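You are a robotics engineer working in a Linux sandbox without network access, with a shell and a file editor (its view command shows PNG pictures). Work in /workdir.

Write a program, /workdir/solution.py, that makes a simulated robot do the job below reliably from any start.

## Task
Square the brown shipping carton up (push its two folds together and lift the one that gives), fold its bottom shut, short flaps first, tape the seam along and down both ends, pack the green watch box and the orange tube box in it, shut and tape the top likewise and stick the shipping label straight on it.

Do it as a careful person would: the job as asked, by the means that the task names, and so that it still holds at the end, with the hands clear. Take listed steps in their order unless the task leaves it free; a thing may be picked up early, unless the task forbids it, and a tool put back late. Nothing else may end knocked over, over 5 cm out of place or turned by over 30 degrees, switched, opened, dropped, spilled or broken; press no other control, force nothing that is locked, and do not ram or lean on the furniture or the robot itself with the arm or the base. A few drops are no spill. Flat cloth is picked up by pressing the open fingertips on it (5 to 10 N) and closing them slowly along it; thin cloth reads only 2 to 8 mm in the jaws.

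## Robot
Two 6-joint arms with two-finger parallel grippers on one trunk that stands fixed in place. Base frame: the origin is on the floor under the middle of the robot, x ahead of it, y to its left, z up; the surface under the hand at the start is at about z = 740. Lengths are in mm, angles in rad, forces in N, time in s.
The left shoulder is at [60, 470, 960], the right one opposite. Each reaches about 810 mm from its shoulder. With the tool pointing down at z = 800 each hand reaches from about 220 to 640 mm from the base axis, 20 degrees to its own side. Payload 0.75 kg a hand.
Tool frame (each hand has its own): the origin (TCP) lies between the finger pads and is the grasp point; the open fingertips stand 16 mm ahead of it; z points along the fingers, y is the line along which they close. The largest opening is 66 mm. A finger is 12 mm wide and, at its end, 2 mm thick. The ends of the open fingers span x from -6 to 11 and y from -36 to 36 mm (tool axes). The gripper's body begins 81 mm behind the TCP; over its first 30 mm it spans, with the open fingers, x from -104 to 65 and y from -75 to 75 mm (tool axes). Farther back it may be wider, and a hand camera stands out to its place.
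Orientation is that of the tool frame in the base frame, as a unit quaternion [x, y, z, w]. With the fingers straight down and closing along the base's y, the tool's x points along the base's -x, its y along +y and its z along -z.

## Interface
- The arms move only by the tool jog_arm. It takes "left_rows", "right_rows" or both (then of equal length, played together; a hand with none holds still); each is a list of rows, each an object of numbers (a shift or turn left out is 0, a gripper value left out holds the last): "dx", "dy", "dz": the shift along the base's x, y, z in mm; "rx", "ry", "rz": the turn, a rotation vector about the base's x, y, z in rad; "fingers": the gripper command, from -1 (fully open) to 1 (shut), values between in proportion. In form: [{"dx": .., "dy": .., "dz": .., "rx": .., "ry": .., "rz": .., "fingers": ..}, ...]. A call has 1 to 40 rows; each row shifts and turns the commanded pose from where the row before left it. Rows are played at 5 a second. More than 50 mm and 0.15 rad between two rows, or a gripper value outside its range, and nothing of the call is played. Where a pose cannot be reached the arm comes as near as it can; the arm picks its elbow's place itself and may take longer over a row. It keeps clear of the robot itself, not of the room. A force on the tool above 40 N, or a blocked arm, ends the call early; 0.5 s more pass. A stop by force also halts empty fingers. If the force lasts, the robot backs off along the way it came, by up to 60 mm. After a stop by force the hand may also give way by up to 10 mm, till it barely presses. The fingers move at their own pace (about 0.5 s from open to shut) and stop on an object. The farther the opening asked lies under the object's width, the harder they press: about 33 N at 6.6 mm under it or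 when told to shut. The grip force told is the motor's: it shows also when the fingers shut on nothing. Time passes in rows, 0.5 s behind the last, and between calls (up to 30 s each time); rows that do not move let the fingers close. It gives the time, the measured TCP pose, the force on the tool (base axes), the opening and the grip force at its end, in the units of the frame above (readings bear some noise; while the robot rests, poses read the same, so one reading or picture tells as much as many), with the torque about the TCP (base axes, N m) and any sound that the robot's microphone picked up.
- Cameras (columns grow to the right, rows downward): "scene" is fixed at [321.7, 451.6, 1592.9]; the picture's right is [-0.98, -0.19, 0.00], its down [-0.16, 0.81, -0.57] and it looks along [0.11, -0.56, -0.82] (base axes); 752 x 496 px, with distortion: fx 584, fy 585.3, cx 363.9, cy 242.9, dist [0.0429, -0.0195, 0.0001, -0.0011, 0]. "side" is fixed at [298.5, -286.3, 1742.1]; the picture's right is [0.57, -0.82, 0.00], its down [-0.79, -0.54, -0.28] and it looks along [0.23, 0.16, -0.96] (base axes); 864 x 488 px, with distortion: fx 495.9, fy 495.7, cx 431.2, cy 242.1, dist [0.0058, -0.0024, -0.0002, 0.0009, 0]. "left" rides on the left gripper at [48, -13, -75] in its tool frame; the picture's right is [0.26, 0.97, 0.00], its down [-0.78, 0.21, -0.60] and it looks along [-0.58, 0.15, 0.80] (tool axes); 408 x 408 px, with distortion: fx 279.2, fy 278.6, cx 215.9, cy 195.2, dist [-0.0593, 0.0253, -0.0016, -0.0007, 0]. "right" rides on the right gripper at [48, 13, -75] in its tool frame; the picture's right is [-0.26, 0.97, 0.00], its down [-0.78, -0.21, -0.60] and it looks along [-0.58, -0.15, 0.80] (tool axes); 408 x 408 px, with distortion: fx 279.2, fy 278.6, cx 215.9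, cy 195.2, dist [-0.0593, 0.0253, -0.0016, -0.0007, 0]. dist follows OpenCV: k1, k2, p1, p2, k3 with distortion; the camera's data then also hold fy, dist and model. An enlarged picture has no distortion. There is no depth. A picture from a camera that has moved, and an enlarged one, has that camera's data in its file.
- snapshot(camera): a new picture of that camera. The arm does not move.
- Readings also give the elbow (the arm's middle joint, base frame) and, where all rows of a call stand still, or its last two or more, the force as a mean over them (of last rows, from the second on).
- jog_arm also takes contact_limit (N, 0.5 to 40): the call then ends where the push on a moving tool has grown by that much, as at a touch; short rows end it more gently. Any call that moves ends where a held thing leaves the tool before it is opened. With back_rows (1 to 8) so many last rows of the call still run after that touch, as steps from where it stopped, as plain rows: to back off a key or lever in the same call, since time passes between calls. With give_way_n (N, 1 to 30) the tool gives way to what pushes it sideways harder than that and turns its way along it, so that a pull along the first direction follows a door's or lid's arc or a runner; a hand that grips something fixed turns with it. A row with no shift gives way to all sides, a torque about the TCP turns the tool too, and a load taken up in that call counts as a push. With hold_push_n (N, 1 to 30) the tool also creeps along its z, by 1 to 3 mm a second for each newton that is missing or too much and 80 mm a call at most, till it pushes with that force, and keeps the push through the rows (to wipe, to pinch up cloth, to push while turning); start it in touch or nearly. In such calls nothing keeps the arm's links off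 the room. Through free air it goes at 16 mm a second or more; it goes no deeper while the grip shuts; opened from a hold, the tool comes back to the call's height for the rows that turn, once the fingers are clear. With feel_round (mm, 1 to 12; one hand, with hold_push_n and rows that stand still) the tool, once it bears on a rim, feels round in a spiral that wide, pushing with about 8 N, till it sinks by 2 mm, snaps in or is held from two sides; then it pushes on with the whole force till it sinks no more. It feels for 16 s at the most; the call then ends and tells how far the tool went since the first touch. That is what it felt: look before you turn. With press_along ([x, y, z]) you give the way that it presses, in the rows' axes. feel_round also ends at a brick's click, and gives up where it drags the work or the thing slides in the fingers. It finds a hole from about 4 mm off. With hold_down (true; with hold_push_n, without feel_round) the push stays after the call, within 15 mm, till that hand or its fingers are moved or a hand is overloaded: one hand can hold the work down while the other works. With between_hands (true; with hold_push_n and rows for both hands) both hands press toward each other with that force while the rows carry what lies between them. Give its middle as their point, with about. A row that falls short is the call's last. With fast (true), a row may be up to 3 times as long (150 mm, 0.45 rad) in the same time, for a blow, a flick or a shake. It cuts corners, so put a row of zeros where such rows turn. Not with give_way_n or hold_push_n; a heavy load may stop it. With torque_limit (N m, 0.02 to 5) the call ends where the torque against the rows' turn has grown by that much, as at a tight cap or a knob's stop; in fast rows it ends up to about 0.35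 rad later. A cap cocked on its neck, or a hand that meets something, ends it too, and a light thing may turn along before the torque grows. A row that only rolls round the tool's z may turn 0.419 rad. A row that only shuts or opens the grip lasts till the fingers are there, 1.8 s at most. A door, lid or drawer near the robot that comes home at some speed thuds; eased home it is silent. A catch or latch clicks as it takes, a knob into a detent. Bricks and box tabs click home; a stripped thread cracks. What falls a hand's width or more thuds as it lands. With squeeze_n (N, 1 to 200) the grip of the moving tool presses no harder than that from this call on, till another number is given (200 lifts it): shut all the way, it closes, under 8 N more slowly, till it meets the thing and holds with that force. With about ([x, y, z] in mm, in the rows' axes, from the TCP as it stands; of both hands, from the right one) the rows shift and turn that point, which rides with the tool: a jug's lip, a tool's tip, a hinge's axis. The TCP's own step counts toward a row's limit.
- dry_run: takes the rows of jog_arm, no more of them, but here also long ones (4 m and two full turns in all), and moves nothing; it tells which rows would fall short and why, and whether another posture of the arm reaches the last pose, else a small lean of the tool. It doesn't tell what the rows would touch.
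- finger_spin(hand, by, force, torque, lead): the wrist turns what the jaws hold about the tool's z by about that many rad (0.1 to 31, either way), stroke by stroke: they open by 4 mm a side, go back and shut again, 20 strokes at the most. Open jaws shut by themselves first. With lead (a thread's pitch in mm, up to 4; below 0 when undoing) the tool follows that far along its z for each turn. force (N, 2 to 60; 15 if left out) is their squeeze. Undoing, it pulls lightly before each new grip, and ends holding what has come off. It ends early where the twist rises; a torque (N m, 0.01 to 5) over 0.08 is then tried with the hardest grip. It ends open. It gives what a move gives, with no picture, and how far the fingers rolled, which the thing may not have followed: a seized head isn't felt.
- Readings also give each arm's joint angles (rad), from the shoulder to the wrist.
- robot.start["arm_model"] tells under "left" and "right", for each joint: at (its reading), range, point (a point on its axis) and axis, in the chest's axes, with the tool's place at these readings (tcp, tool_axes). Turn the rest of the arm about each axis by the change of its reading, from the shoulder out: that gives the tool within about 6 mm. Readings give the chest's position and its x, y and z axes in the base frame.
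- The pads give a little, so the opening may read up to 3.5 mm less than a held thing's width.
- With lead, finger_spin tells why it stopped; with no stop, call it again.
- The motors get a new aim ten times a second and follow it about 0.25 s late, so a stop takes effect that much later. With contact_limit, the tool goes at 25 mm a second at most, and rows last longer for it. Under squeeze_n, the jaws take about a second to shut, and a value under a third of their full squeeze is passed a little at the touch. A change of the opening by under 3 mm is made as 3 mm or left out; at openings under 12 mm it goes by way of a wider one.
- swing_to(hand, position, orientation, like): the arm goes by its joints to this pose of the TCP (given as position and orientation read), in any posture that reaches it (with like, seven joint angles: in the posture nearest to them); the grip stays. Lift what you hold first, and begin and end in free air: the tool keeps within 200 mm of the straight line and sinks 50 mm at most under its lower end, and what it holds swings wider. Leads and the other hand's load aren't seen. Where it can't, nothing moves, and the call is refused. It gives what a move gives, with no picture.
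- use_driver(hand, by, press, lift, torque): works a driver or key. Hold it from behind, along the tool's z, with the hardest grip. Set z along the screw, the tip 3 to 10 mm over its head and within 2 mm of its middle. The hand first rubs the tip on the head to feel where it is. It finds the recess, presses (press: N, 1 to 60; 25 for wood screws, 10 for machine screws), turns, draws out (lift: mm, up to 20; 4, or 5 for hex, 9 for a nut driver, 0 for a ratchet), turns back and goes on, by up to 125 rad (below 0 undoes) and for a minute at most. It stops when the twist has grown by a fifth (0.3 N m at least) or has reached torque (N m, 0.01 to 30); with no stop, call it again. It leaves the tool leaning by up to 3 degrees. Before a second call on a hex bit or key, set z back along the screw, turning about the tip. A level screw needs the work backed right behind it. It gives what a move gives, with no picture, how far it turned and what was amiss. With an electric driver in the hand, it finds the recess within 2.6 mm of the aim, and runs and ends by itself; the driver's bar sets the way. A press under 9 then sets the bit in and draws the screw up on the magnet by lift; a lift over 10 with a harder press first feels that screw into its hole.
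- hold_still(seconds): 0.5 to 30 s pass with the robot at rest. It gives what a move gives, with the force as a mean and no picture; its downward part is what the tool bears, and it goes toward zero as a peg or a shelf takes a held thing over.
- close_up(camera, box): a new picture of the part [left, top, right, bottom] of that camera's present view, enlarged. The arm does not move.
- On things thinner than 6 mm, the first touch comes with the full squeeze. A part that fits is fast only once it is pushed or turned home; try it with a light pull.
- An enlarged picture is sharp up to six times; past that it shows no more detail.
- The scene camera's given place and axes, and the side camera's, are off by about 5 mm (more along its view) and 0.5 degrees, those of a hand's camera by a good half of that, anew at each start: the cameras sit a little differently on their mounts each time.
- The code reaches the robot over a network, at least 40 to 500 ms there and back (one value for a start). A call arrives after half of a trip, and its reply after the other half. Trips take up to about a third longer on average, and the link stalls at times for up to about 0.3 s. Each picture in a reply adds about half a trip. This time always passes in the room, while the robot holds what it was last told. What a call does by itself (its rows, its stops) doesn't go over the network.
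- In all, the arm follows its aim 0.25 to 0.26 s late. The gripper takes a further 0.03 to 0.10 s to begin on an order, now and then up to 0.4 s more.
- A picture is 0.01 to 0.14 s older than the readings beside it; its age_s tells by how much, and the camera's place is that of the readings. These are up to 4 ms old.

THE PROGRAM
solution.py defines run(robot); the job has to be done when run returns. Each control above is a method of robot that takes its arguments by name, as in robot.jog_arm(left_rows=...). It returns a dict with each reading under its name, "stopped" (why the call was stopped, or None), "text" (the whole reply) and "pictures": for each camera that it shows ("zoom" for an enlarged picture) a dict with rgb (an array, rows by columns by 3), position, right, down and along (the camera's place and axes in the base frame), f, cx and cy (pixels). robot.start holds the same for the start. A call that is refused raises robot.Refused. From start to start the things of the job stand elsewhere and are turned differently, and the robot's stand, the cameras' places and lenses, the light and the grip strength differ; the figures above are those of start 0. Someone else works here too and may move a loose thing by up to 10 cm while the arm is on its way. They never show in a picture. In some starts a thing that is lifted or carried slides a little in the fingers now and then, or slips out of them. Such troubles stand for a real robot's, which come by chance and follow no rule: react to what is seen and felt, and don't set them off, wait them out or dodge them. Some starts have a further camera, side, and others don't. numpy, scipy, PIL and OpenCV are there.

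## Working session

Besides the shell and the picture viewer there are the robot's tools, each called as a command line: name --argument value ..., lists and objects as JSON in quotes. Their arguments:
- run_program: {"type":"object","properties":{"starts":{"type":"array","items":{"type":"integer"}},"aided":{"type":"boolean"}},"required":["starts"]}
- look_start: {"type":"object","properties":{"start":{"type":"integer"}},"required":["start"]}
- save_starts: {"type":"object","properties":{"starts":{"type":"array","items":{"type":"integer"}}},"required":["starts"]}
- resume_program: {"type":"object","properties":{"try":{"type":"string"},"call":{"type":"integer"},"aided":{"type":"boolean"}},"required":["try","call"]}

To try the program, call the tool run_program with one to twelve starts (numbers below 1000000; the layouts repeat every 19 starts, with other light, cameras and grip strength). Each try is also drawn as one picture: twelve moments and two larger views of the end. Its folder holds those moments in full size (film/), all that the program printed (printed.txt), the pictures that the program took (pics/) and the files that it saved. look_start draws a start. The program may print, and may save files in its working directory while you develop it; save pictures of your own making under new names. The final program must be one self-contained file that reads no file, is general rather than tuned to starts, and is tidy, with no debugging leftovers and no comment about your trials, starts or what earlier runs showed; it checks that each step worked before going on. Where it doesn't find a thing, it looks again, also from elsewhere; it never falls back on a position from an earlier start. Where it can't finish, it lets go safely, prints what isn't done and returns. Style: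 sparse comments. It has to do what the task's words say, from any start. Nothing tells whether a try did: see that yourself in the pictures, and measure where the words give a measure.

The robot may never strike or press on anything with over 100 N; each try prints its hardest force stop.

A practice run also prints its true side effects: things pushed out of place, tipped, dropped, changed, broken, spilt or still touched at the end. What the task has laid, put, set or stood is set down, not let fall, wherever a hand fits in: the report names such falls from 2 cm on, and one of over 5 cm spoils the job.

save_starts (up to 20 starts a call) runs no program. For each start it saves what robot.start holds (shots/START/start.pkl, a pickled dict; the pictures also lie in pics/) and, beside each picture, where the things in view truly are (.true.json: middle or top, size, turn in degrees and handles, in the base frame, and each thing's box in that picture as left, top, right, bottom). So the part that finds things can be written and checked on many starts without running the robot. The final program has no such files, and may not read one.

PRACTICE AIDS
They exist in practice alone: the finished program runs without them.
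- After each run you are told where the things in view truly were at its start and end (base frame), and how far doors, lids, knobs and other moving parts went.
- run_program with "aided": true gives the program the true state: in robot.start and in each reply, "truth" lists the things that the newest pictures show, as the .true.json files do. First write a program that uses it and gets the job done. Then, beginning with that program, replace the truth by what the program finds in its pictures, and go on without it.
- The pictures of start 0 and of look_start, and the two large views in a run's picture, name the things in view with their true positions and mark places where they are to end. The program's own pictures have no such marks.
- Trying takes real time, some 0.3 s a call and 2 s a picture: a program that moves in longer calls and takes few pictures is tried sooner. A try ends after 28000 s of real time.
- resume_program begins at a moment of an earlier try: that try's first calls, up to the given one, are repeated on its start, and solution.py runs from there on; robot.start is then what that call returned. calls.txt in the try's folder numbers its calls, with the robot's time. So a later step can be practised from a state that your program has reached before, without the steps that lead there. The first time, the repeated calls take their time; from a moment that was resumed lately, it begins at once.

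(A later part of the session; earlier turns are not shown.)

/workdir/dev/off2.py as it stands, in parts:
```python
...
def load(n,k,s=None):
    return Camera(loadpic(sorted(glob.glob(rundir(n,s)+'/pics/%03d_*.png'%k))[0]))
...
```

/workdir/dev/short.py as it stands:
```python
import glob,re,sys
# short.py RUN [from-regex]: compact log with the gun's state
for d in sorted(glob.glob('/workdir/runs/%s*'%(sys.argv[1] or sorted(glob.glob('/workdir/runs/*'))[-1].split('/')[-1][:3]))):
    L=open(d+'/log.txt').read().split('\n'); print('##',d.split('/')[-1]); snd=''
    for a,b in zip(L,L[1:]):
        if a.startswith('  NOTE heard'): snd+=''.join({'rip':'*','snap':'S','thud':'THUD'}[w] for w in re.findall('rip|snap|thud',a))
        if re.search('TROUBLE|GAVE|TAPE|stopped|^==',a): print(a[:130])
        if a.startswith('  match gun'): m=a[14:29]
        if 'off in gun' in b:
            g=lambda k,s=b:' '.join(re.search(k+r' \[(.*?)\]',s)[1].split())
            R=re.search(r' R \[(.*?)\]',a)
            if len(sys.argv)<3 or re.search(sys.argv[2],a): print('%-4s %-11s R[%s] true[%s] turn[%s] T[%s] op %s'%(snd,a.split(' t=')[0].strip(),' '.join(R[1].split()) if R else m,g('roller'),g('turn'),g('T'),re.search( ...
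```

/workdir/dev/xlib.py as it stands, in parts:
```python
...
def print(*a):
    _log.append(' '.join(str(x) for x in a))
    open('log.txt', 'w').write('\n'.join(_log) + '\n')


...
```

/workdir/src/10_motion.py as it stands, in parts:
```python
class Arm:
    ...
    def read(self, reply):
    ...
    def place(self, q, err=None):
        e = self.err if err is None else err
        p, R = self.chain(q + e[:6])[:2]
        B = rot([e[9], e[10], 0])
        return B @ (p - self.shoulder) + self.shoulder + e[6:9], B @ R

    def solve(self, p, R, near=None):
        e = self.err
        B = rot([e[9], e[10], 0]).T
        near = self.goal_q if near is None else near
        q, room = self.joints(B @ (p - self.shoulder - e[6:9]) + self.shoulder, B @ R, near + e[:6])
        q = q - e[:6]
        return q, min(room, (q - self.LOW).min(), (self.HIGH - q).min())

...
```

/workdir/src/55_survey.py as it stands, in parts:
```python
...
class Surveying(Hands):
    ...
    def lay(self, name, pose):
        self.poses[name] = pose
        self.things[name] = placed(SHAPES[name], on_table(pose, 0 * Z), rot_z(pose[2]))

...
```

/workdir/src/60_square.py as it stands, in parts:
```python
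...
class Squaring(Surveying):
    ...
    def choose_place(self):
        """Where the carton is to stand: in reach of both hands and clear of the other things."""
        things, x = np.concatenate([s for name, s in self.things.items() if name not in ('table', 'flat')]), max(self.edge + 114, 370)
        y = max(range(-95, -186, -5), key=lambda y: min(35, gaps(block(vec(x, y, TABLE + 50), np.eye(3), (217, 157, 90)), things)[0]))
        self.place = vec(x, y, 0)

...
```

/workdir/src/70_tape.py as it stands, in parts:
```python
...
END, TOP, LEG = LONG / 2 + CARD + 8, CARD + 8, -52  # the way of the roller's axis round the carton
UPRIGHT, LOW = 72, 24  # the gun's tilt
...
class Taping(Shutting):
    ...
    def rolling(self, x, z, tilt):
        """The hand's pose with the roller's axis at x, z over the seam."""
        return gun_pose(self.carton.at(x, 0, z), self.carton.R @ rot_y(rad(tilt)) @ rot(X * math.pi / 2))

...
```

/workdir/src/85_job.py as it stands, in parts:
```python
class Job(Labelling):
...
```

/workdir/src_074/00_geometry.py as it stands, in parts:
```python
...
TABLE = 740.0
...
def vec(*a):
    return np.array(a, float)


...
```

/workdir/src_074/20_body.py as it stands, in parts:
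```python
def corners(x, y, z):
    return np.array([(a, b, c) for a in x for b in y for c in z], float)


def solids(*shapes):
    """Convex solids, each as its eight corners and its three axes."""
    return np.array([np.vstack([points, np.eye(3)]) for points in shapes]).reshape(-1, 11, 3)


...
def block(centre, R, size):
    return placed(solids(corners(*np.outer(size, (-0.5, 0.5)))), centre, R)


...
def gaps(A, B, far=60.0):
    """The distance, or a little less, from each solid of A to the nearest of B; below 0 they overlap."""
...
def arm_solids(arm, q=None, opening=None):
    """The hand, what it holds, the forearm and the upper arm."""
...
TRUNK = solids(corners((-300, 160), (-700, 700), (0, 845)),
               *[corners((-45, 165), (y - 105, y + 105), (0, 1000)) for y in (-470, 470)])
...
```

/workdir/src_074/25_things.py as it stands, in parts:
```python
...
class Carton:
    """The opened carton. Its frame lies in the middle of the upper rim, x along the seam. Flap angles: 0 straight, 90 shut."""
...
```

```bash
cd /workdir && python3 dev/short.py 075_start65 | sed -n 1,110p | cut -c1-150
```

```text
## 075_start65
== 0 find the things t=0 calls 0 cpu 0
== 1 square the carton t=95 calls 46 cpu 11
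== 2 fold the far short flap of the bottom t=324 calls 173 cpu 28
  NOTE stopped in row 4 (right hand): the held thing left the tool; the commanded pose is now the measured one
== 3 fold the near short flap of the bottom t=384 calls 214 cpu 33
== 4 fold the long flaps of the bottom and tape them t=436 calls 253 cpu 38
     gun         R[  [ 463 -630]  ] true[202 -532 20] turn[-0.2 0.9 -0.3] T[-0.1 0.2 0.] op 22.2
     ready       R[148 0 -63] true[142 0 -64] turn[-0.1 0.7 -0.7] T[-0. 0.1 0.1] op 22.2
     116 -52 80  R[118 -1 -54] true[121 2 -57] turn[-0.3 1.5 2.1] T[0. -0.6 0.] op 23.0
*    116 -36 78  R[117 -1 -38] true[120 2 -40] turn[-0.3 1.5 1.8] T[0.1 -0.7 -0.] op 23.0
*    116 -20 75  R[116 -1 -20] true[120 3 -22] turn[-0.3 1.6 2.] T[0.1 -0.6 0.1] op 23.0
*    116 -5 72   R[116 -1 -5] true[120 4 -6] turn[-0.4 2.1 2.3] T[0. -0.6 0.] op 23.0
     118 6 72    R[108 8 10] true[112 11 9] turn[-0.3 1.5 2.] T[0.1 -0.5 -0.] op 23.0
     117 16 72   R[106 5 14] true[112 8 13] turn[-0.3 1.6 2.8] T[0.1 -0.3 -0.1] op 23.0
     108 16 72   R[99 2 19] true[97 8 16] turn[-0.4 2.2 0.5] T[0. 0.1 0.] op 22.5
*    106 11 72   R[97 2 17] true[94 5 14] turn[-0.3 1.8 -0.1] T[0.1 -0. 0.1] op 22.5
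*    70 11 72    R[70 -5 16] true[67 -5 14] turn[-0.1 0.6 0.3] T[-0. -0.3 0.] op 22.5
     aside       R[69 -5 16] true[67 -4 14] turn[-0.1 0.6 0.3] T[0. -0.3 0.] op 22.5
*    36 11 72    R[34 -3 15] true[31 -5 13] turn[0. -0.2 -0.1] T[0.1 -0.1 0.] op 22.2
*    2 11 72     R[2 0 16] true[0 -3 14] turn[0.1 -0.4 0.4] T[0. -0.2 0.1] op 22.2
*    -32 11 72   R[-32 0 16] true[-36 -3 13] turn[0.1 -0.4 -0.5] T[0.1 -0.1 0.1] op 22.2
*    -66 11 72   R[-68 -2 16] true[-71 -4 13] turn[0. -0.2 -0.3] T[0. -0.1 0.1] op 22.2
*    -100 11 72  R[-110 -3 8] true[-114 -7 6] turn[0.2 -0.9 -0.4] T[0.1 0.2 0.] op 22.0
     -100 11 72  R[-114 -1 -3] true[-121 -5 -5] turn[0.2 -0.9 -1.5] T[-0. 0.2 0.] op 22.0
S    -100 11 72  R[-114 -1 -12] true[-121 -5 -14] turn[0.2 -0.9 -1.2] T[-0.3 0.3 0.] op 22.0
  TAPE seam not heard
     after       R[-131 1 31] true[-132 -9 25] turn[0.4 -2.1 -1.5] T[0. 0.4 0.] op 22.0
     -132 -6 24  R[-132 -1 -7] true[-134 -12 -14] turn[0.4 -2.4 -1.5] T[-0. 0.3 -0.] op 22.0
     -116 -6 24  R[-114 0 -6] true[-123 -22 -19] turn[1. -5.2 -3.6] T[-0. 1. -0.2] op 21.8
*    -116 -20 24 R[-114 1 -22] true[-123 -21 -36] turn[1. -5.3 -4.] T[0. 1.2 0.1] op 21.8
*    -116 -34 24 R[-114 2 -35] true[-123 -20 -49] turn[1. -5.4 -3.9] T[-0. 1.2 0.] op 21.8
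     -116 -48 24 R[-114 2 -50] true[-123 -19 -64] turn[0.9 -5. -4.] T[-0.1 1.2 -0.1] op 21.8
     near leg    R[-114 2 -50] true[-123 -19 -64] turn[0.9 -5. -4.] T[-0.1 1.2 -0.1] op 21.8
S    taped       R[-146 0 50] true[-154 -21 36] turn[1. -5.3 -3.7] T[0.1 0.3 0.1] op 21.8
  TAPE (False,)
     gun         R[  [ 465 -630]  ] true[201 -531 21] turn[-0. 0. -1.] T[-0.1 0.2 0.1] op 22.2
     ready       R[147 -3 -62] true[142 -2 -64] turn[-0.1 0.8 -0.6] T[0.1 0.1 -0.] op 22.2
     116 -52 80  R[118 -2 -56] true[121 0 -59] turn[-0.2 1.2 1.8] T[0.1 -0.6 0.] op 22.8
*    116 -36 78  R[117 -3 -38] true[122 0 -41] turn[-0.3 1.6 2.3] T[0.1 -0.7 -0.1] op 23.0
*    116 -20 75  R[116 -3 -20] true[123 -1 -22] turn[-0.2 1.2 2.7] T[0. -0.6 0.] op 23.0
*    116 -5 72   R[115 -2 -4] true[122 0 -6] turn[-0.2 1.1 2.9] T[0.1 -0.6 0.] op 23.0
*    116 6 72    R[107 7 10] true[113 8 9] turn[-0.2 1.1 3.] T[0. -0.5 -0.] op 23.0
     115 16 72   R[103 3 14] true[108 5 12] turn[-0.2 1.2 2.2] T[0.1 -0.2 -0.] op 23.0
     106 16 72   R[99 -1 17] true[95 1 14] turn[-0.2 1.4 -0.3] T[-0. 0.2 0.1] op 22.5
     104 11 72   R[98 -1 17] true[96 1 14] turn[-0.3 1.5 -0.1] T[0. -0.2 0.] op 22.5
*    70 11 72    R[72 -5 17] true[72 -6 14] turn[-0. 0.1 0.7] T[0. -0.3 0.1] op 22.5
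*    aside       R[71 -5 16] true[71 -7 14] turn[-0. 0. 0.6] T[0.1 -0.3 0.] op 22.5
*    36 11 72    R[38 -5 17] true[36 -7 14] turn[0. -0. 0.2] T[0.1 -0.2 0.1] op 22.5
*    2 11 72     R[3 -3 17] true[2 -4 14] turn[0. -0.1 0.2] T[0.1 -0.1 0.1] op 22.5
*    -32 11 72   R[-30 -1 17] true[-32 -2 14] turn[-0. 0.1 0.1] T[0. -0.2 0.] op 22.2
*    -66 11 72   R[-65 -1 17] true[-66 -2 14] turn[-0. 0.2 0.2] T[0. -0.1 0.1] op 22.2
*    -100 11 72  R[-105 -1 15] true[-109 -2 11] turn[-0. 0. -0.4] T[0. 0.2 -0.] op 22.2
     after       R[-131 0 28] true[-132 -10 22] turn[0.3 -1.9 -1.4] T[0. 0.3 0.1] op 22.0
     -132 -6 24  R[-131 0 -6] true[-132 -10 -13] turn[0.4 -2.1 -1.4] T[0. 0.3 -0.1] op 22.0
*    -116 -6 24  R[-115 1 -7] true[-122 -18 -20] turn[0.8 -4.6 -3.4] T[-0.1 1.2 -0.3] op 21.8
     -116 -20 24 R[-115 1 -22] true[-122 -19 -36] turn[0.8 -4.5 -3.6] T[0.1 1.4 0.1] op 21.8
*    -116 -34 24 R[-115 -1 -36] true[-122 -20 -50] turn[0.8 -4.5 -3.5] T[-0.1 1.3 -0.1] op 21.8
     -116 -48 24 R[-115 -1 -51] true[-122 -20 -64] turn[0.8 -4.3 -3.4] T[-0.1 1.3 -0.] op 21.8
     near leg    R[-115 -1 -51] true[-122 -20 -64] turn[0.8 -4.3 -3.4] T[-0.1 1.3 -0.] op 21.8
     taped       R[-146 -3 50] true[-153 -22 36] turn[0.8 -4.3 -3.8] T[0.1 0.3 0.1] op 21.8
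  TAPE (True,)
== 5 turn the carton over t=785 calls 462 cpu 49
== 6 open its top t=871 calls 500 cpu 51
== 7 pack the green box t=912 calls 523 cpu 54
== 8 pack the orange box t=991 calls 569 cpu 61
== 9 fold the far short flap of the top t=1106 calls 638 cpu 70
== 10 fold the near short flap of the top t=1188 calls 693 cpu 76
  NOTE stopped in row 4 (right hand): the held thing left the tool; the commanded pose is now the measured one
== 11 fold the long flaps of the top and tape them t=1242 calls 733 cpu 79
S    gun         R[  [ 464 -630]  ] true[234 -536 96] turn[-0.1 0.3 -0.6] T[-0. 0.2 -0.] op 22.2
     ready       R[145 -3 -64] true[142 -1 -65] turn[-0.2 1.4 0.2] T[0. 0.1 -0.1] op 22.2
*    116 -52 80  R[117 -4 -56] true[121 -2 -59] turn[-0.3 1.4 2.2] T[0. -0.6 0.] op 22.8
S*   116 -36 78  R[116 -3 -37] true[121 1 -40] turn[-0.3 1.9 2.5] T[0.1 -0.6 0.] op 22.8
*    116 -20 75  R[114 -2 -20] true[120 2 -22] turn[-0.3 1.9 2.6] T[0.1 -0.7 0.] op 23.0
*    116 -5 72   R[113 -3 -4] true[121 0 -5] turn[-0.3 1.6 2.8] T[0.1 -0.6 0.] op 23.0
     116 6 72    R[106 4 8] true[113 5 7] turn[-0.2 1.1 2.6] T[0.2 -0.5 -0.1] op 23.0
*    115 16 72   R[105 1 14] true[113 4 13] turn[-0.3 1.6 3.3] T[0. -0.3 0.] op 23.0
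     106 16 72   R[102 -3 18] true[107 -1 17] turn[-0.2 1.3 2.1] T[-0.1 -0.1 0.1] op 22.8
     106 20 72   R[98 -1 20] true[99 0 18] turn[-0.2 1.1 1.] T[-0.1 0. -0.1] op 22.5
     104 11 72   R[97 0 16] true[99 1 14] turn[-0.2 0.9 0.9] T[-0. -0.1 0.] op 22.5
*    70 11 72    R[73 -4 16] true[73 -3 14] turn[-0.2 0.9 0.7] T[-0. -0.3 0.1] op 22.5
     aside       R[72 -4 16] true[74 -3 14] turn[-0.2 0.9 1.2] T[0. -0.3 0.1] op 22.5
*    36 11 72    R[36 -2 16] true[36 -2 14] turn[-0.1 0.7 0.5] T[0.1 -0.2 0.1] op 22.2
*    2 11 72     R[4 -2 16] true[4 -1 14] turn[-0.2 0.9 0.5] T[0. -0.1 0.] op 22.2
*    -32 11 72   R[-29 -1 16] true[-28 0 14] turn[-0.2 0.9 0.9] T[0.1 -0.2 0.] op 22.2
*    -66 11 72   R[-65 1 16] true[-65 1 14] turn[-0.1 0.5 0.4] T[0. -0.1 0.1] op 22.2
*    -100 11 72  R[-100 0 15] true[-101 1 14] turn[-0.1 0.7 0.2] T[0. -0.1 0.1] op 22.2
     after       R[-131 2 31] true[-130 -5 28] turn[0.2 -1.1 -0.4] T[0. 0.3 0.] op 22.0
     -132 -6 24  R[-133 2 -6] true[-131 -4 -9] turn[0.1 -0.6 -0.3] T[-0. 0.4 -0.] op 22.0
*    -116 -6 24  R[-116 2 -6] true[-122 -18 -18] turn[0.8 -4.2 -2.8] T[0. 1. -0.2] op 21.8
     -116 -20 24 R[-116 1 -22] true[-122 -17 -34] turn[0.7 -3.9 -3.2] T[-0. 1.2 -0.1] op 21.8
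*    -116 -34 24 R[-116 0 -36] true[-123 -20 -48] turn[0.8 -4.6 -3.2] T[-0. 1.2 -0.1] op 21.8
S*   -116 -48 24 R[-116 1 -47] true[-122 -18 -59] turn[0.8 -4.2 -3.2] T[-0.1 1. -0.2] op 21.8
     near leg    R[-116 1 -47] true[-122 -18 -59] turn[0.8 -4.2 -3.2] T[-0.1 1. -0.2] op 21.8
S    taped       R[-151 0 49] true[-155 -15 38] turn[0.6 -3.2 -2.5] T[0.1 0.2 -0.] op 21.8
  TAPE (True,)
== 12 stick the label on t=1408 calls 830 cpu 83
== 13 clear the hands t=1489 calls 885 cpu 86
== end t=1496 calls 886 cpu 86
```

```bash
cd /workdir && cat src/60_square.py
```

```text
PINCH_AT, PINCH_DEPTH = 25.0, 40.0


def on_raised_flap(pose, x, r, angle):
    return on_table(pose, np.stack(np.broadcast_arrays(x, -53 - r * math.cos(rad(angle)), 10.5 + r * math.sin(rad(angle))), -1))


class Squaring(Surveying):
    def flat_gap(self, poses):
        things = np.concatenate([s for name, s in self.things.items() if name not in ('flat', 'table')] + [TRUNK])
        flats = np.concatenate([block(on_table(pose, 15 * Z), rot_z(pose[2]), (SPAN, 258, 30)) for pose in poses])
        return min(gaps(flats, things).min(), min(pose[0] for pose in poses) - self.edge - 90)

    def drag(self, goal):
        """Open fingertips carry the flat carton along; rubbing round in small circles lets it turn with them."""
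        rig, right, pose = self.rig, self.right, self.poses['flat']
        turn, right.tip = wrap(goal[2] - pose[2]), TIP

        def path(via, end, turn, ts):
            return np.column_stack([np.interp(ts, (0, 0.25, 0.75, 1), c) for c in zip(pose[:2], via, via, end)] + [pose[2] + turn * ts])

        via = (pose + goal)[:2] / 2
        ts = np.linspace(0.12, 0.88, 4 + int(abs(turn) / 0.25))
        via = via + max(grid((-90, 90), (-90, 90), 0, 15)[:, :2], key=lambda d: min(36, self.flat_gap(path(via + d, goal[:2], turn, ts))) - 0.1 * norm(d))
        end, turn = (goal[:2], 1.1 * turn) if abs(turn) < 1.1 else (via, math.copysign(1, turn))
        loops = math.ceil(abs(turn) / 0.3 - 0.2)
        ts = np.linspace(0, 1, 10 * loops + 11)
        circles = np.array([rot_z(2 * math.pi * (loops + 1) * t)[:, 0] for t in ts]) * np.interp(ts, (0, 0.15, 0.9, 1), (0, 32, 32, 0))[:, None] * (loops > 0)
        poses = path(via, end, turn, ts)

        def rub(x, heading):
            way = [with_point(TIP, on_table(p, vec(x, 0, 12)) + c, fork(rot_z(p[2] + rad(heading))[:, 0], 90)) for p, c in zip(poses, circles)]
            return [(way[0][0] + 70 * Z, way[0][1])] + way

        _, way, q = self.choose(right, rub, [(x, h) for x in (0, 40, -40) for h in (90, 0, 180, 270)], self.around(right, ('flat', 'table')), opening=66, enough=12)
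        self.travel(right, q, OPEN)
        self.still_there('flat')
        rig.move({right: [(way[1][0] + 8 * Z, None)]})
        rig.settle(right)
        rig.move({right: way[1:2]}, loads={right: -9 * Z}, rest=2)
        rig.move({right: way[2:]}, step=22, rest=1)
        for _ in range(2):
            rig.move({right: [(None, None)]}, loads={right: right.more([X, Y], 14)}, rest=2)
        rig.move({right: [(right.pose[0] + 5 * Z, None)]}, loads={right: 0 * Z}, step=2)
        self.leave(right, 80 * Z)
        self.lay('flat', poses[-1])
        self.find('flat', right, 1, 430)

    def raising(self, pose, pick):
        """The ways to hold the flat carton down, to lever its flap up and to pinch that."""
        left, right = self.left, self.right
        ex, ey = rot_z(pose[2])[:, :2].T

        def hold(x, pitch, turn):
            return [with_point(vec(6, 0, 16), on_table(pose, vec(x, -20, z)), fork(rot_z(turn) @ ex, pitch)) for z in (60, 10)]

        def lever(pitch):
            return [with_point(vec(0, -33, 16), on_table(pose, vec(48, y, z)), chisel(ey, pitch)) for y, z in ((-138, 60), (-138, 4.5), (-50, 75))]

        yield pick(right, lever, [(48,), (52,)], self.around(right, ('flat', 'table', 'arm')), opening=66, skip=FINGERS, enough=12)
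        yield pick(left, hold, [(x, p, t) for x in (-95, -135) for t in (0.2, 0.4, 0, 0.55, -0.2) for p in (46, 52)], self.around(left, ('flat', 'arm')), opening=66, skip=FINGERS, enough=12)

    def bring_flat(self, plans, spare=0):
        """Slides the flat carton to where these plans leave the hands room."""
        def room(pose, need):
            least = self.flat_gap([pose]) + 5 + spare * (pose is self.poses['flat'])
            for plan in plans(pose, self.best) if least > need else ():
                least = min(least, plan[0] + spare)
                if least <= need:
                    break
            return least

        for need in [4] * 4 + [2.2] * 5:
            pose = self.poses['flat']
            if room(pose, need) > need:
                return
            places = corners(range(410, 501, 15), range(-320, -100, 15), np.radians([-105, -98, -91, -84, -60, -52]))
            best = 0, None
            for place in sorted(places, key=lambda p: norm(p[:2] - pose[:2]) + 100 * abs(wrap(p[2] - pose[2])) + 200 * (p[2] > -1.3)):
                least = 99
                for d in ((0, 0, 0), (-8, 0, 0.05), (8, -8, -0.05), (0, 8, 0.05)):
                    least = min(least, room(place + d, best[0] + 0.5)) if least > best[0] + 0.5 else 0
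                best = max(best, (least, place), key=lambda b: b[0] - 0.5 * (b[1] is place))
                if best[0] > 7:
                    break
            self.planned(best)
            if best[1] is None:
                break
            self.drag(best[1])
        raise Trouble('the flat carton could not be brought within reach')

    def planned(self, what):
        pass

    def raise_flap(self):
        """The left hand holds the flat carton down while the right levers the upper long flap up."""
        rig, left, right, pose = self.rig, self.left, self.right, self.poses['flat']
        ex, ey = rot_z(pose[2])[:, :2].T
        left.tip, right.tip = vec(6, 0, 16), vec(0, -33, 16)

        def W(*P):
            return on_table(pose, vec(*P))

        (_, way, q), (_, held, q_held) = self.raising(pose, self.choose)
        self.travel(right, q, OPEN)
        self.travel(left, q_held, OPEN)
        self.still_there('flat')
        R = way[0][1]
        rig.move({left: [(held[1][0] + 10 * Z, None)], right: [way[1]]})
        rig.settle(left, right)
        rig.move({left: [held[1]], right: [with_point(right.tip, W(48, -137, 4.5), R)]}, loads={left: -22 * Z})
        rig.move({right: [with_point(right.tip, W(48, -123, 4.5), R)]}, step=5)
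        for a in (6, 14, 24, 36, 48, 60, 72, 84, 90):
            c, s = math.cos(rad(a)), math.sin(rad(a))
            edge, n = W(48, -53 - FLAP * c, 8.7 + FLAP * s), ey * s + Z * c
            push = min(9, max(right.more(n) @ n, min(1, a / 22) * 6)) * n
            steady = left.more([X, Y], 10) - (push - right.load) * (0.5, 0.5, 0)
            rig.move({right: [with_point(right.tip, edge + R[:, 2] * (8 + a / 12), R)], left: [(None, None)]}, loads={right: push, left: steady}, step=6)
        rig.move({right: [with_point(right.tip, W(48, y, z), R) for y, z in ((-90, 58), (-130, 75))], left: [(None, None)]},
                 loads={right: 0 * Z, left: -15 * Z}, step=12)
        rig.move({left: [(left.pose[0] + 4 * Z, None), held[0], (held[0][0] + 70 * Z - 70 * ex, None)]}, loads={left: 0 * Z})
        self.park(left)

    def see_raised_flap(self):
        pose, scores = self.find('flat', self.right, 1, 400), {}
        for angle in range(0, 80, 2):
            rim = on_raised_flap(pose, np.array([-27, -27, 177, 177]), np.array([25, FLAP, FLAP, 25]), angle)
            E = lines(zip(rim, rim[1:]))
            scores[angle] = sum(((clear - 0.1) * free).mean() for clear, free in (view.contrast(E[:, :3], E[:, 3:]) for view in self.seen))
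        down, up = (max((a for a in scores if (a >= 20) == raised), key=scores.get) for raised in (False, True))
        return up if up > 20 and scores[up] > 0.68 * scores[down] else down

    def bending(self, pose, flip):
        """The way to bend the pinched flap further, if it has come up too little."""
        return [(on_raised_flap(pose, PINCH_AT, PINCH_DEPTH, a), chisel(rot_z(pose[2])[:, 1], a, flip)) for a in (60, 76, 92, 76, 60, 44) if self.raised < 38]

    def pinching(self, pose, pick):
        before, at = (on_raised_flap(pose, PINCH_AT, r, max(self.raised, 34)) for r in (101, PINCH_DEPTH))

        def carry(flip, steeper):
            R = chisel(rot_z(pose[2])[:, 1], max(42, self.raised) + steeper, flip)
            return [(before, R), (at, R), *self.bending(pose, flip), (at + 130 * Z, R)] + self.righting(flip)

        yield pick(self.right, carry, [(f, s) for s in (0, 7) for f in (1, -1)], self.around(self.right, ('flat', 'table', 'arm')), opening=40, skip=FINGERS, enough=4)

    def pinch_flap(self):
        rig, right, pose = self.rig, self.right, self.poses['flat']
        right.tip = np.zeros(3)
        (self.flip, _), way, q = next(self.pinching(pose, functools.partial(self.choose, least=-8)))
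        self.travel(right, q, -0.2)
        self.still_there('flat')
        rig.settle(right)
        rig.move({right: way[1:2]}, step=10)
        rig.go(right, grip=SHUT, rest=4)
        self.note('pinched')
        if right.opening < 1:
            raise Trouble('the flap was missed')
        right.take(solids())
        if self.bending(pose, self.flip):
            rig.move({right: self.bending(pose, self.flip)}, loads={right: [-6 * Z] * 4 + [0 * Z] * 2}, turn=0.07)
            self.note('pinched')

    def standing(self):
        x, y, yaw = self.place
        return Carton(vec(x, y, TABLE + FLAP + HEIGHT), rot_z(yaw), 0, (0, 0, 0, -self.spring))

    def righting(self, flip):
        """The hand's poses from holding the carton aloft, its walls hanging, to holding it upright over its place."""
        self.flip = flip
        p0, p1 = vec(370, -110, 1050), self.pinch_pose(self.standing(), self.spring)[0] * (1, 1, 0) + 1050 * Z
        return [(p0 + t * (p1 - p0) + math.sin(math.pi * t) * vec(-35, -35, 35), rot_z(t * (self.place[2] - math.pi / 2)) @ rot_y(t * rad(168 - 2 * self.spring)) @ chisel(X, self.spring, flip))
                for t in np.linspace(0, 1, 6)]

    def pinched(self, pose, angle, skew):
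        """The carton as it hangs from its right long flap, bent outward by angle."""
        model = Carton(np.zeros(3), np.eye(3), skew, (0, 0, 0, -angle))
        p, R = self.pinch_pose(model, angle)
        turn = pose[1] @ R.T
        return model.but(p=pose[0] - turn @ p, R=turn)

    def pinch_pose(self, carton, angle):
        P, normal = carton.on_flap(RIGHT, -angle, PINCH_DEPTH, SHORT / 2 - PINCH_AT, CARD / 2)
        return P, frame(carton.on_flap(RIGHT, -angle, 0, 0, 0)[0] - carton.on_flap(RIGHT, -angle, 1, 0, 0)[0], self.flip * normal)

    def open_walls(self):
        """The carton hangs from its flap; the left hand pushes the short wall round and past square."""
        rig, left, right = self.rig, self.left, self.right
        self.things.pop('flat', None)
        self.poses.pop('flat', None)
        aloft = self.righting(self.flip)[0]
        rig.move({right: [(right.goal[0] + 130 * Z, None), aloft]}, step=20)
        rig.settle(right)
        hanging = self.pinched(right.pose, self.spring - 14, 0)
        ex, ey, ez = hanging.R.T
        fold = hanging.at(LONG / 2, -SHORT / 2, -14)
        self.carton = self.pinched(right.pose, self.spring - 14, 60)
        left.tip = TIP
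        bend = 152

        def at(angle, off=0.0, turn=0.0, flip=1):
            c, s = math.cos(rad(angle)), math.sin(rad(angle))
            normal = s * ex - c * ey
            return with_point(TIP, fold + 105 * (c * ex + s * ey) + (7 + off) * normal, fork(rot_z(turn) @ -Y, 58 - 0.44 * angle, flip)), normal

        def push(turn, flip):
            return [at(20, 50, turn, flip)[0]] + [at(a, 0, turn, flip)[0] for a in (20, 55, 90, bend)]

        option, _, q = self.choose(left, push, [(t, f) for f in (1, -1) for t in (0, 0.25, -0.2)], self.around(left, ('carton',)), opening=0)
        self.travel(left, q, SHUT)
        angles = np.linspace(20, bend, 10)
        rig.move({left: [at(a, 0, *option)[0] for a in angles]}, loads={left: [-at(a)[1] * (0.5 + a / 55) for a in angles]}, step=12, rest=2)
        self.note('bent')
        rig.move({left: [at(a, 0, *option)[0] for a in (130, 110, 90)] + [at(85, 50, *option)[0]]}, loads={left: 0 * Z}, step=15)
        self.note('released')
        self.carton = self.pinched(right.pose, self.spring - 14, 0)
        self.park(left)

    def stand_up(self):
        rig, right = self.rig, self.right
        self.carton, standing = None, self.standing()
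        p, R = self.pinch_pose(standing, self.spring + 12)
        rig.move({right: self.righting(self.flip)[1:]}, turn=0.12)
        rig.settle(right)
        self.note('upright')
        rig.move({right: [(p + 45 * Z, R)]})
        rig.move({right: [(p + 15 * Z, R), self.pinch_pose(standing, self.spring)]}, loads={right: [0 * Z, -5 * Z]}, step=8, turn=0.05, rest=2)
        self.note('down')
        right.let_go()
        rig.move({right: [(right.pose[0], None)]}, loads={right: 0 * Z}, rest=1)
        rig.go(right, grip=-0.2, rest=3)
        rig.shift(right, -75 * right.goal[1][:, 2], step=20)
        self.carton = standing.but(R=rot_z(standing.yaw + 0.08), skew=8)

    def shift_carton(self, place):
        """Takes the standing carton by its right long flap and slides it to place."""
        rig, right, box = self.rig, self.right, self.carton
        right.tip = np.zeros(3)
        goal = box.moved(place)

        def slide(x, flip):
            def pose(carton, r):
                P, normal = carton.on_flap(RIGHT, box.upper[RIGHT], r, x, CARD / 2)
                return P, frame(carton.on_flap(RIGHT, box.upper[RIGHT], r - 1, x, CARD / 2)[0] - P, flip * normal)
            return [pose(box, 108), pose(box, 48), pose(goal, 48), pose(goal, 108)]

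        _, way, q = self.choose(right, slide, [(x, f) for x in (0, -30, 30) for f in (1, -1)], self.around(right, ('carton',)), opening=40)
        self.travel(right, q, -0.2)
        self.carton_still_there()
        rig.move({right: way[1:2]}, step=15)
        rig.go(right, grip=SHUT, rest=4)
        rig.move({right: [(way[2][0] + 2 * Z, way[2][1])]}, step=10, turn=0.07)
        rig.settle(right, within=2)
        rig.go(right, grip=-0.2, rest=3)
        rig.move({right: way[3:]}, step=20)
        self.carton = goal

    def clasp(self, way_for, across):
        """Both hands press their open fingertips on the long walls, lift the carton, carry it along their ways and set it down."""
        rig, left, right = self.rig, self.left, self.right
        ways = {}
        for arm in (left, right):
            arm.tip = TIP
            _, ways[arm], q = self.choose(arm, way_for, [(arm.side,)], self.around(arm, ('carton', 'bulk', 'arm')), opening=66)
            self.travel(arm, q, OPEN)
        if self.carton:
            self.carton_still_there()
        rig.settle(left, right)

        def part(i, j, squeeze, **options):
            rig.move({arm: way[i:j] for arm, way in ways.items()}, loads={left: -squeeze * across, right: squeeze * across}, **options)

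        part(1, 2, 0, step=8)
        part(1, 2, 10, rest=3)
        self.note('squeezed')
        part(2, -2, 10, step=12)
        self.note('over')
        part(-2, -1, 10, step=5, rest=2)
        self.note('down')
        part(-2, -1, 0, rest=3)
        part(-1, None, 0, step=10)

    def carry_carton(self, place):
        box, goal = self.carton, self.carton.moved(place)

        def carry(side):
            return [with_point(TIP, at.at(0, side * (SHORT / 2 + CARD + off), up - 22), fork(-side * at.R[:, 1], 12))
                    for at, up, off in ((box, 0, 32), (box, 0, 1), (box, 8, 1), (goal, 8, 1), (goal, 0, 1), (goal, 0, 32))]

        self.clasp(carry, box.R[:, 1])
        self.carton = goal
        self.park(self.left)

    def bring_carton(self, place, within=8):
        within = min(within, 10) if self.retrying else within
        for _ in range(2):
            shut, off = self.carton.upper[RIGHT] > 30, self.carton.pose - place
            if norm(off * (1, 1, 70)) < within + 6 * shut and abs(off[2]) < max(0.13, within / 190):
                break
            (self.carry_carton if shut else self.shift_carton)(place)
            self.see_carton(self.right)
            within *= 2

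    def choose_place(self):
        """Where the carton is to stand: in reach of both hands and clear of the other things."""
        things, x = np.concatenate([s for name, s in self.things.items() if name not in ('table', 'flat')]), max(self.edge + 114, 370)
        y = max(range(-95, -186, -5), key=lambda y: min(35, gaps(block(vec(x, y, TABLE + 50), np.eye(3), (217, 157, 90)), things)[0]))
        self.place = vec(x, y, 0)

    def square(self):
        if self.carton is None:
            self.choose_place()
            self.raised = self.see_raised_flap()
            for _ in range(2):
                if self.raised < 24:
                    self.bring_flat(self.raising)
                    self.raise_flap()
                    self.raised = self.see_raised_flap()
            if self.raised < 24:
                raise Trouble('the flap did not come up')
            self.spring = 44 if self.raised < 38 else self.raised
            self.bring_flat(self.pinching, 11)
            self.pinch_flap()
            self.open_walls()
            self.stand_up()
        self.see_carton(self.right)
```

```bash
cd /workdir && cat dev/sim.py | cut -c1-220; cat dev/simall; grep -h "planned" /tmp/sim_*.log | cut -c1-200 | head -40; grep -E "planned|stopped|cannot|TROUBLE" runs/075_start61/log.txt | cut -c1-330
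```

```text
# kinematic stub: runs solution.py's run() without physics
import sys,pickle,json,glob,numpy as np
from scipy.spatial.transform import Rotation
src=open('/workdir/solution.py').read(); G={'__name__':'sol'}
import os; os.makedirs('/tmp/sim%d'%os.getpid()); os.chdir('/tmp/sim%d'%os.getpid()); exec(compile(src,'solution.py','exec'),G)
s=int(sys.argv[1]) if len(sys.argv)>1 else 0
class Robot:
    class Refused(Exception): pass
    def __init__(self):
        self.start=pickle.load(open('/workdir/shots/%d/start.pkl'%s,'rb')); T={}
        for f in glob.glob('/workdir/shots/%d/pics/*.true.json'%s):
            for t in json.load(open(f))['things']: T[t['name']]=t
        self.start['truth']=list(T.values()); self.r=dict(self.start); self.r['stopped']=None; self.r['text']=''
    def jog_arm(self,**k):
        rig=G['RIG']
        for h,a in rig.arms.items():
            if h+'_rows' in k:
                q=a.goal_q; p,R=a.chain(q)[:2]
                self.r[h+'_position']=p; self.r[h+'_orientation']=Rotation.from_matrix(R).as_quat(); self.r[h+'_joint angles']=np.insert(q,2,0)
                n=len(k[h+'_rows'])
                f=k[h+'_rows'][-1].get('fingers')
                if f is not None and k.get('squeeze_n')==10: self.r[h+'_opening']=54 if self.r[h+'_opening']>60 else 37
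                elif f is not None: self.r[h+'_opening']=max(21.8 if h=='right' and p[1]<-380 and p[2]<800 else 2.2*(h=='right' or p[2]<840 and p[0]>430),33*(1-f))
        self.r['time_s']+=0.2*n+0.7
        return dict(self.r)
    def swing_to(self,hand,position,orientation,like):
        self.r[hand+'_position']=position; self.r[hand+'_orientation']=orientation; self.r[hand+'_joint angles']=like; return dict(self.r)
    def sync(self,a):
        h=a.name; q=a.goal_q; p,R=a.chain(q)[:2]
        self.r[h+'_position']=p; self.r[h+'_orientation']=Rotation.from_matrix(R).as_quat(); self.r[h+'_joint angles']=np.insert(q,2,0); self.r[h+'_opening']=a.opening
    def snapshot(self,camera): return dict(pictures=self.start['pictures'],text='')
    def hold_still(self,seconds): return dict(self.r)
    def close_up(self,camera,box): return dict(pictures={'zoom':self.start['pictures'][camera]},text='')
R0=G['Rig'].__init__
def init(self,robot): R0(self,robot); G['RIG']=self
G['Rig'].__init__=init
G['SIM']=True; G['LAYOUT']=pickle.load(open('/workdir/v/layouts.pkl','rb'))[s%19]; G['ARGS']=sys.argv[2:]
try: G['run'](Robot())
except G['Trouble'] as e: pass
finally: os.system('rm -rf /tmp/sim%d'%os.getpid()); print('\n'.join(G['_log']))
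#!/bin/bash
# simall "starts" [args]
st=${1:-$(seq 0 18)}; shift
echo $st | tr ' ' '\n' | xargs -P2 -I{} sh -c "OMP_NUM_THREADS=1 python3 /workdir/dev/sim.py {} $* > /tmp/sim_{}.log 2>&1"
  planned (np.float64(7.6626414532764215), array([ 440.  , -215.  ,   -1.47]))
  planned ('green', 3.6, ('left', array([-7.06,  0.  , 21.22]), array([-0.31, -0.  , -0.95]), array([ 400., -140.,    0.])))
  planned ('orange', 10.0, ('left', array([-7.06,  0.  , 19.22]), array([-0.31, -0.  , -0.95]), array([400., -50.,   0.])))
  planned ('askew', 0)
  planned (np.float64(11.040856929811696), array([ 455.  , -185.  ,   -1.71]))
  planned ('green', np.float64(-1.3), ('left', array([-5.49,  0.  , 20.62]), array([-0.41, -0.  , -0.91]), array([370., -95.,   0.])))
  planned ('orange', 10.0, ('left', array([-5.49,  0.  , 18.62]), array([-0.41, -0.  , -0.91]), array([370., -95.,   0.])))
  planned ('askew', 0)
  planned (np.float64(7.455840173352755), array([ 440.  , -155.  ,   -1.47]))
  planned ('green', 6.9, ('left', array([-7.06,  0.  , 21.22]), array([-0.31, -0.  , -0.95]), array([370., -95.,   0.])))
  planned ('orange', 10.0, ('left', array([-7.06,  0.  , 19.22]), array([-0.31, -0.  , -0.95]), array([370., -50.,   0.])))
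  planned ('askew', 0)
  planned (np.float64(7.662641453276251), array([ 440.  , -200.  ,   -1.47]))
  planned ('green', 6.5, ('left', array([-7.06,  0.  , 21.22]), array([-0.31, -0.  , -0.95]), array([370., -95.,   0.])))
  planned ('orange', np.float64(2.5), ('left', array([16.94,  0.  , 19.22]), array([-0.31, -0.  , -0.95]), array([305., -55.,   0.])))
  planned ('askew', 0)
  planned ('green', 6.9, ('left', array([-7.06,  0.  , 21.22]), array([-0.31, -0.  , -0.95]), array([399., -95.,   0.])))
  planned ('orange', 10.0, ('left', array([-7.06,  0.  , 19.22]), array([-0.31, -0.  , -0.95]), array([400., -50.,   0.])))
  planned ('askew', 0)
  planned (12, array([ 470.  , -185.  ,   -1.47]))
  planned ('green', 6.9, ('left', array([-7.06,  0.  , 21.22]), array([-0.31, -0.  , -0.95]), array([370., -95.,   0.])))
  planned ('orange', 3.6, ('left', array([-7.06,  0.  , 19.22]), array([-0.31, -0.  , -0.95]), array([ 370., -140.,    0.])))
  planned ('askew', 0)
  planned (12, array([ 470.  , -230.  ,   -1.59]))
  planned ('green', 3.6, ('left', array([-7.06,  0.  , 21.22]), array([-0.31, -0.  , -0.95]), array([ 400., -140.,    0.])))
  planned ('orange', 3.7, ('left', array([-5.49,  0.  , 18.62]), array([-0.41, -0.  , -0.91]), array([400., -95.,   0.])))
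  planned ('askew', 0)
  planned (15, array([ 500.  , -245.  ,   -1.47]))
  planned ('green', np.float64(5.9), ('left', array([ 3.33,  0.  , 21.65]), array([-0.21, -0.  , -0.98]), array([399., -95.,   0.])))
  planned ('orange', 10.0, ('left', array([-7.06,  0.  , 19.22]), array([-0.31, -0.  , -0.95]), array([365., -60.,   0.])))
  planned ('askew', 0)
  planned (np.float64(7.455840173352783), array([ 440.  , -140.  ,   -1.47]))
  planned ('green', 6.9, ('left', array([-7.06,  0.  , 21.22]), array([-0.31, -0.  , -0.95]), array([370., -95.,   0.])))
  planned ('orange', 10.0, ('left', array([-7.06,  0.  , 19.22]), array([-0.31, -0.  , -0.95]), array([370., -50.,   0.])))
  planned ('askew', 0)
  planned (np.float64(10.763463286590593), array([ 470.  , -215.  ,   -1.47]))
  planned ('green', 6.9, ('left', array([-7.06,  0.  , 21.22]), array([-0.31, -0.  , -0.95]), array([399., -95.,   0.])))
  planned ('orange', 1.6, ('left', array([15.33,  0.  , 19.65]), array([-0.21, -0.  , -0.98]), array([ 400., -140.,    0.])))
  planned ('askew', 0)
  planned ('green', np.float64(6.3), ('left', array([ 3.33,  0.  , 21.65]), array([-0.21, -0.  , -0.98]), array([370., -95.,   0.])))
  planned (np.float64(2.4065819108473163), array([ 410.  , -290.  ,   -0.91]))
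  planned (np.float64(13.838917968429882), array([ 440.  , -290.  ,   -1.71]))
TROUBLE the tape gun was held up
TROUBLE the right wrist cannot swing over (it found no way there; nothing moved)
TROUBLE the right wrist cannot swing over (it found no way there; nothing moved)
TROUBLE the right wrist cannot swing over (it found no way there; nothing moved)
GAVE UP the right wrist cannot swing over (it found no way there; nothing moved)
```

```bash
cd /workdir && cat > /tmp/pl.py <<'E'
import pickle,glob,numpy as np
G={}
exec(''.join(open(f).read() for f in sorted(glob.glob('/workdir/src/[0-8]*.py'))),G); globals().update(G)
L=pickle.load(open('/workdir/v/layouts.pkl','rb'))
class R:
    start=pickle.load(open('/workdir/shots/0/start.pkl','rb'))
np.set_printoptions(precision=2,suppress=True,linewidth=200)
for k in range(19):
    job=Job(R); lay=L[k]; job.edge=lay['edge']; job.floors=dict(green=9,orange=9)
    job.things={'table': solids(corners((180, 1100), (-900, 900), (300, TABLE)))}
    for n,p in lay['poses'].items(): job.lay(n,p)
    job.choose_place()
    things=np.concatenate([s for name, s in job.things.items() if name not in ('table', 'flat')])
    print(k,lay['edge'],job.place,'gap %.0f'%gaps(block(vec(*job.place[:2], TABLE + 50), np.eye(3), (217, 157, 90)), things)[0], {n:np.round(p*(1,1,57.3)).astype(int).tolist() for n,p in lay['poses'].items() if k==4 and 1})
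    if k==4:
        for x in (310,340,370,400,430):
            print(x,[int(gaps(block(vec(x,y, TABLE + 50), np.eye(3), (217, 157, 90)), things)[0]) for y in range(-95,-200,-15)])
job=Job(R); r=job.right
for top in (922,848):
  print('rim',top)
  for x in (370,400,430,460):
    row=[]
    for y in (-95,-125,-150,-170,-185):
        job.carton=Carton(vec(x,y,top),np.eye(3))
        q=r.solve(*job.rolling(END+28,LEG-10,80),vec(0.8,0.3,1.5,1,1,1.5))
        far=q[1]
        q0=r.solve(*job.rolling(-END-16,TOP+18,UPRIGHT),q[0])[0]
        out=[]
        for z in (TOP+18,LEG):
            q1,room=r.solve(*job.rolling(-END-16,z,LOW),q0*(1,1,1,1,-1,1))
            parts=arm_solids(r,q1,22)
            out+=[gaps(parts[:-2],TRUNK).min()]
        row.append('%3d/%3d q1=%.2f q4=%.2f far %.2f|'%(*out,q1[0],q1[4],far))
    print(x,*row)
E
python3 /tmp/pl.py; grep -B12 -A3 -E "TROUBLE the tape gun was held" runs/075_start61/log.txt | cut -c1-260; grep -n -i "stopped\|refus" runs/075_start61/calls.txt | cut -c1-300 | head
```

```text
0 285 [399. -95.   0.] gap 60 {}
1 190 [370. -95.   0.] gap 52 {}
2 285 [399. -95.   0.] gap 60 {}
3 285 [ 399. -100.    0.] gap 38 {}
4 190 [ 370. -185.    0.] gap 30 {'flat': [391, -350, -83], 'green': [401, -6, -123], 'orange': [261, 107, 10], 'gun': [386, -651, 12], 'label': [517, -24, -17], 'board': [336, 26, 12], 'leaflet': [745, -345, 2]}
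310 [-42, -27, -12, -4, 4, 19, 34]
340 [-42, -27, -12, -4, 4, 19, 34]
370 [-42, -27, -12, -10, 1, 15, 30]
400 [-42, -40, -35, -21, -7, 7, 21]
430 [-70, -59, -44, -30, -16, -1, 12]
5 235 [370. -95.   0.] gap 60 {}
6 285 [399. -95.   0.] gap 60 {}
7 235 [370. -95.   0.] gap 60 {}
8 235 [ 370. -125.    0.] gap 37 {}
9 235 [370. -95.   0.] gap 60 {}
10 235 [370. -95.   0.] gap 60 {}
11 190 [370. -95.   0.] gap 37 {}
12 285 [399. -95.   0.] gap 60 {}
13 235 [370. -95.   0.] gap 60 {}
14 285 [399. -95.   0.] gap 58 {}
15 285 [399. -95.   0.] gap 46 {}
16 235 [370. -95.   0.] gap 60 {}
17 285 [399. -95.   0.] gap 60 {}
18 235 [370. -95.   0.] gap 60 {}
rim 922
370  60/ 60 q1=1.96 q4=-0.98 far 0.70|  60/ 52 q1=2.01 q4=-1.02 far 0.76|  45/ 27 q1=2.07 q4=-1.05 far 0.80|  38/  7 q1=2.12 q4=-1.09 far 0.82|  32/ -1 q1=2.17 q4=-1.12 far 0.84|
400  60/ 60 q1=1.85 q4=-0.91 far 0.45|  60/ 52 q1=1.89 q4=-0.93 far 0.59|  45/ 27 q1=1.93 q4=-0.96 far 0.68|  38/  7 q1=1.97 q4=-0.99 far 0.71|  32/ -1 q1=2.01 q4=-1.01 far 0.73|
430  60/ 60 q1=1.73 q4=-0.83 far 0.13|  60/ 52 q1=1.75 q4=-0.85 far 0.27|  45/ 27 q1=1.77 q4=-0.86 far 0.37|  38/  7 q1=1.80 q4=-0.87 far 0.45|  32/ -1 q1=1.82 q4=-0.88 far 0.49|
460  60/ 60 q1=1.60 q4=-0.75 far -0.21|  60/ 52 q1=1.60 q4=-0.76 far -0.07|  45/ 27 q1=1.61 q4=-0.76 far 0.03|  38/  7 q1=1.61 q4=-0.76 far 0.11|  32/ -1 q1=1.61 q4=-0.75 far 0.16|
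rim 848
370  60/  5 q1=1.96 q4=-1.06 far 0.66|  52/  5 q1=2.01 q4=-1.10 far 0.71|  27/  5 q1=2.07 q4=-1.13 far 0.74|  11/  5 q1=2.12 q4=-1.15 far 0.77|   1/ -7 q1=2.17 q4=-1.17 far 0.78|
400  60/  5 q1=1.85 q4=-1.03 far 0.56|  52/  5 q1=1.89 q4=-1.06 far 0.61|  27/  5 q1=1.93 q4=-1.09 far 0.65|  11/  5 q1=1.97 q4=-1.12 far 0.67|   1/ -7 q1=2.01 q4=-1.14 far 0.69|
430  60/  5 q1=1.73 q4=-0.99 far 0.43|  52/  5 q1=1.75 q4=-1.03 far 0.49|  27/  5 q1=1.77 q4=-1.06 far 0.53|  11/  5 q1=1.80 q4=-1.08 far 0.56|   1/ -7 q1=1.82 q4=-1.10 far 0.58|
460  60/  5 q1=1.60 q4=-0.95 far 0.09|  52/  5 q1=1.60 q4=-0.99 far 0.23|  27/  5 q1=1.61 q4=-1.02 far 0.33|  11/  5 q1=1.61 q4=-1.05 far 0.41|   1/ -7 q1=1.61 q4=-1.07 far 0.45|
      roller [-37   0  14] off in gun [ 1 -1 -4] turn [-0.4  2.  -0. ] T [0.  0.  0.1]
  NOTE heard: rip
-66 11 72  t=536 L [15 52  2] [ 3 -2 15] R [-70  -2  15] [4 0 4] op 0.0 22.3 [ 370 -202  922] yaw 4 tilt 0 skew -0 [90 90 90 90] [ 0  3  0 -2]
      roller [-70   3  14] off in gun [ 1  0 -5] turn [-0.4  2.  -0. ] T [ 0.  -0.   0.1]
  NOTE heard: rip
-100 11 72 t=538 L [15 52  2] [ 2 -1 16] R [-110   -5   10] [ 1  0 -2] op 0.0 22.3 [ 370 -202  922] yaw 4 tilt 0 skew -0 [90 90 90 90] [ 0  3  0 -2]
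      roller [-112   -1    9] off in gun [ 0 -2 -5] turn [-0.4  2.  -0.7] T [0.1 0.2 0. ]
-100 11 72 t=539 L [15 52  2] [ 3 -2 16] R [-115   -2    2] [-2  0 -1] op 0.0 22.2 [ 370 -202  922] yaw 4 tilt 0 skew -0 [90 90 90 90] [ 0  3  0 -2]
      roller [-119    3    1] off in gun [ 0 -4 -5] turn [-0.4  2.  -0.9] T [-0.1  0.5  0.1]
-100 11 72 t=540 L [15 52  2] [ 3 -2 16] R [-117   -3   -6] [-1  0 -2] op 0.0 22.2 [ 370 -202  922] yaw 4 tilt 0 skew -0 [90 90 90 90] [ 0  3  0 -2]
      roller [-121    1   -7] off in gun [ 0 -5 -4] turn [-0.3  1.6 -1.3] T [-0.1  0.4  0.1]
  NOTE right hand out of reach, approached as far as the arm can: row 8 (row 8: the arm would meet the robot's body; short by 23.0 mm and 0.122 rad)
TROUBLE the tape gun was held up
trouble    t=545 L [15 52  2] [ 2  0 16] R [-131   -3   35] [ 1  1 -3] op 0.0 22.2 [ 370 -202  922] yaw 4 tilt 0 skew -0 [90 90 90 90] [ 0  3  0 -2]
      roller [-135    9   38] off in gun [ -1  -5 -12] turn [-0.4  2.4 -0.7] T [-0.1  0.2  0. ]
  NOTE heard: snap
```

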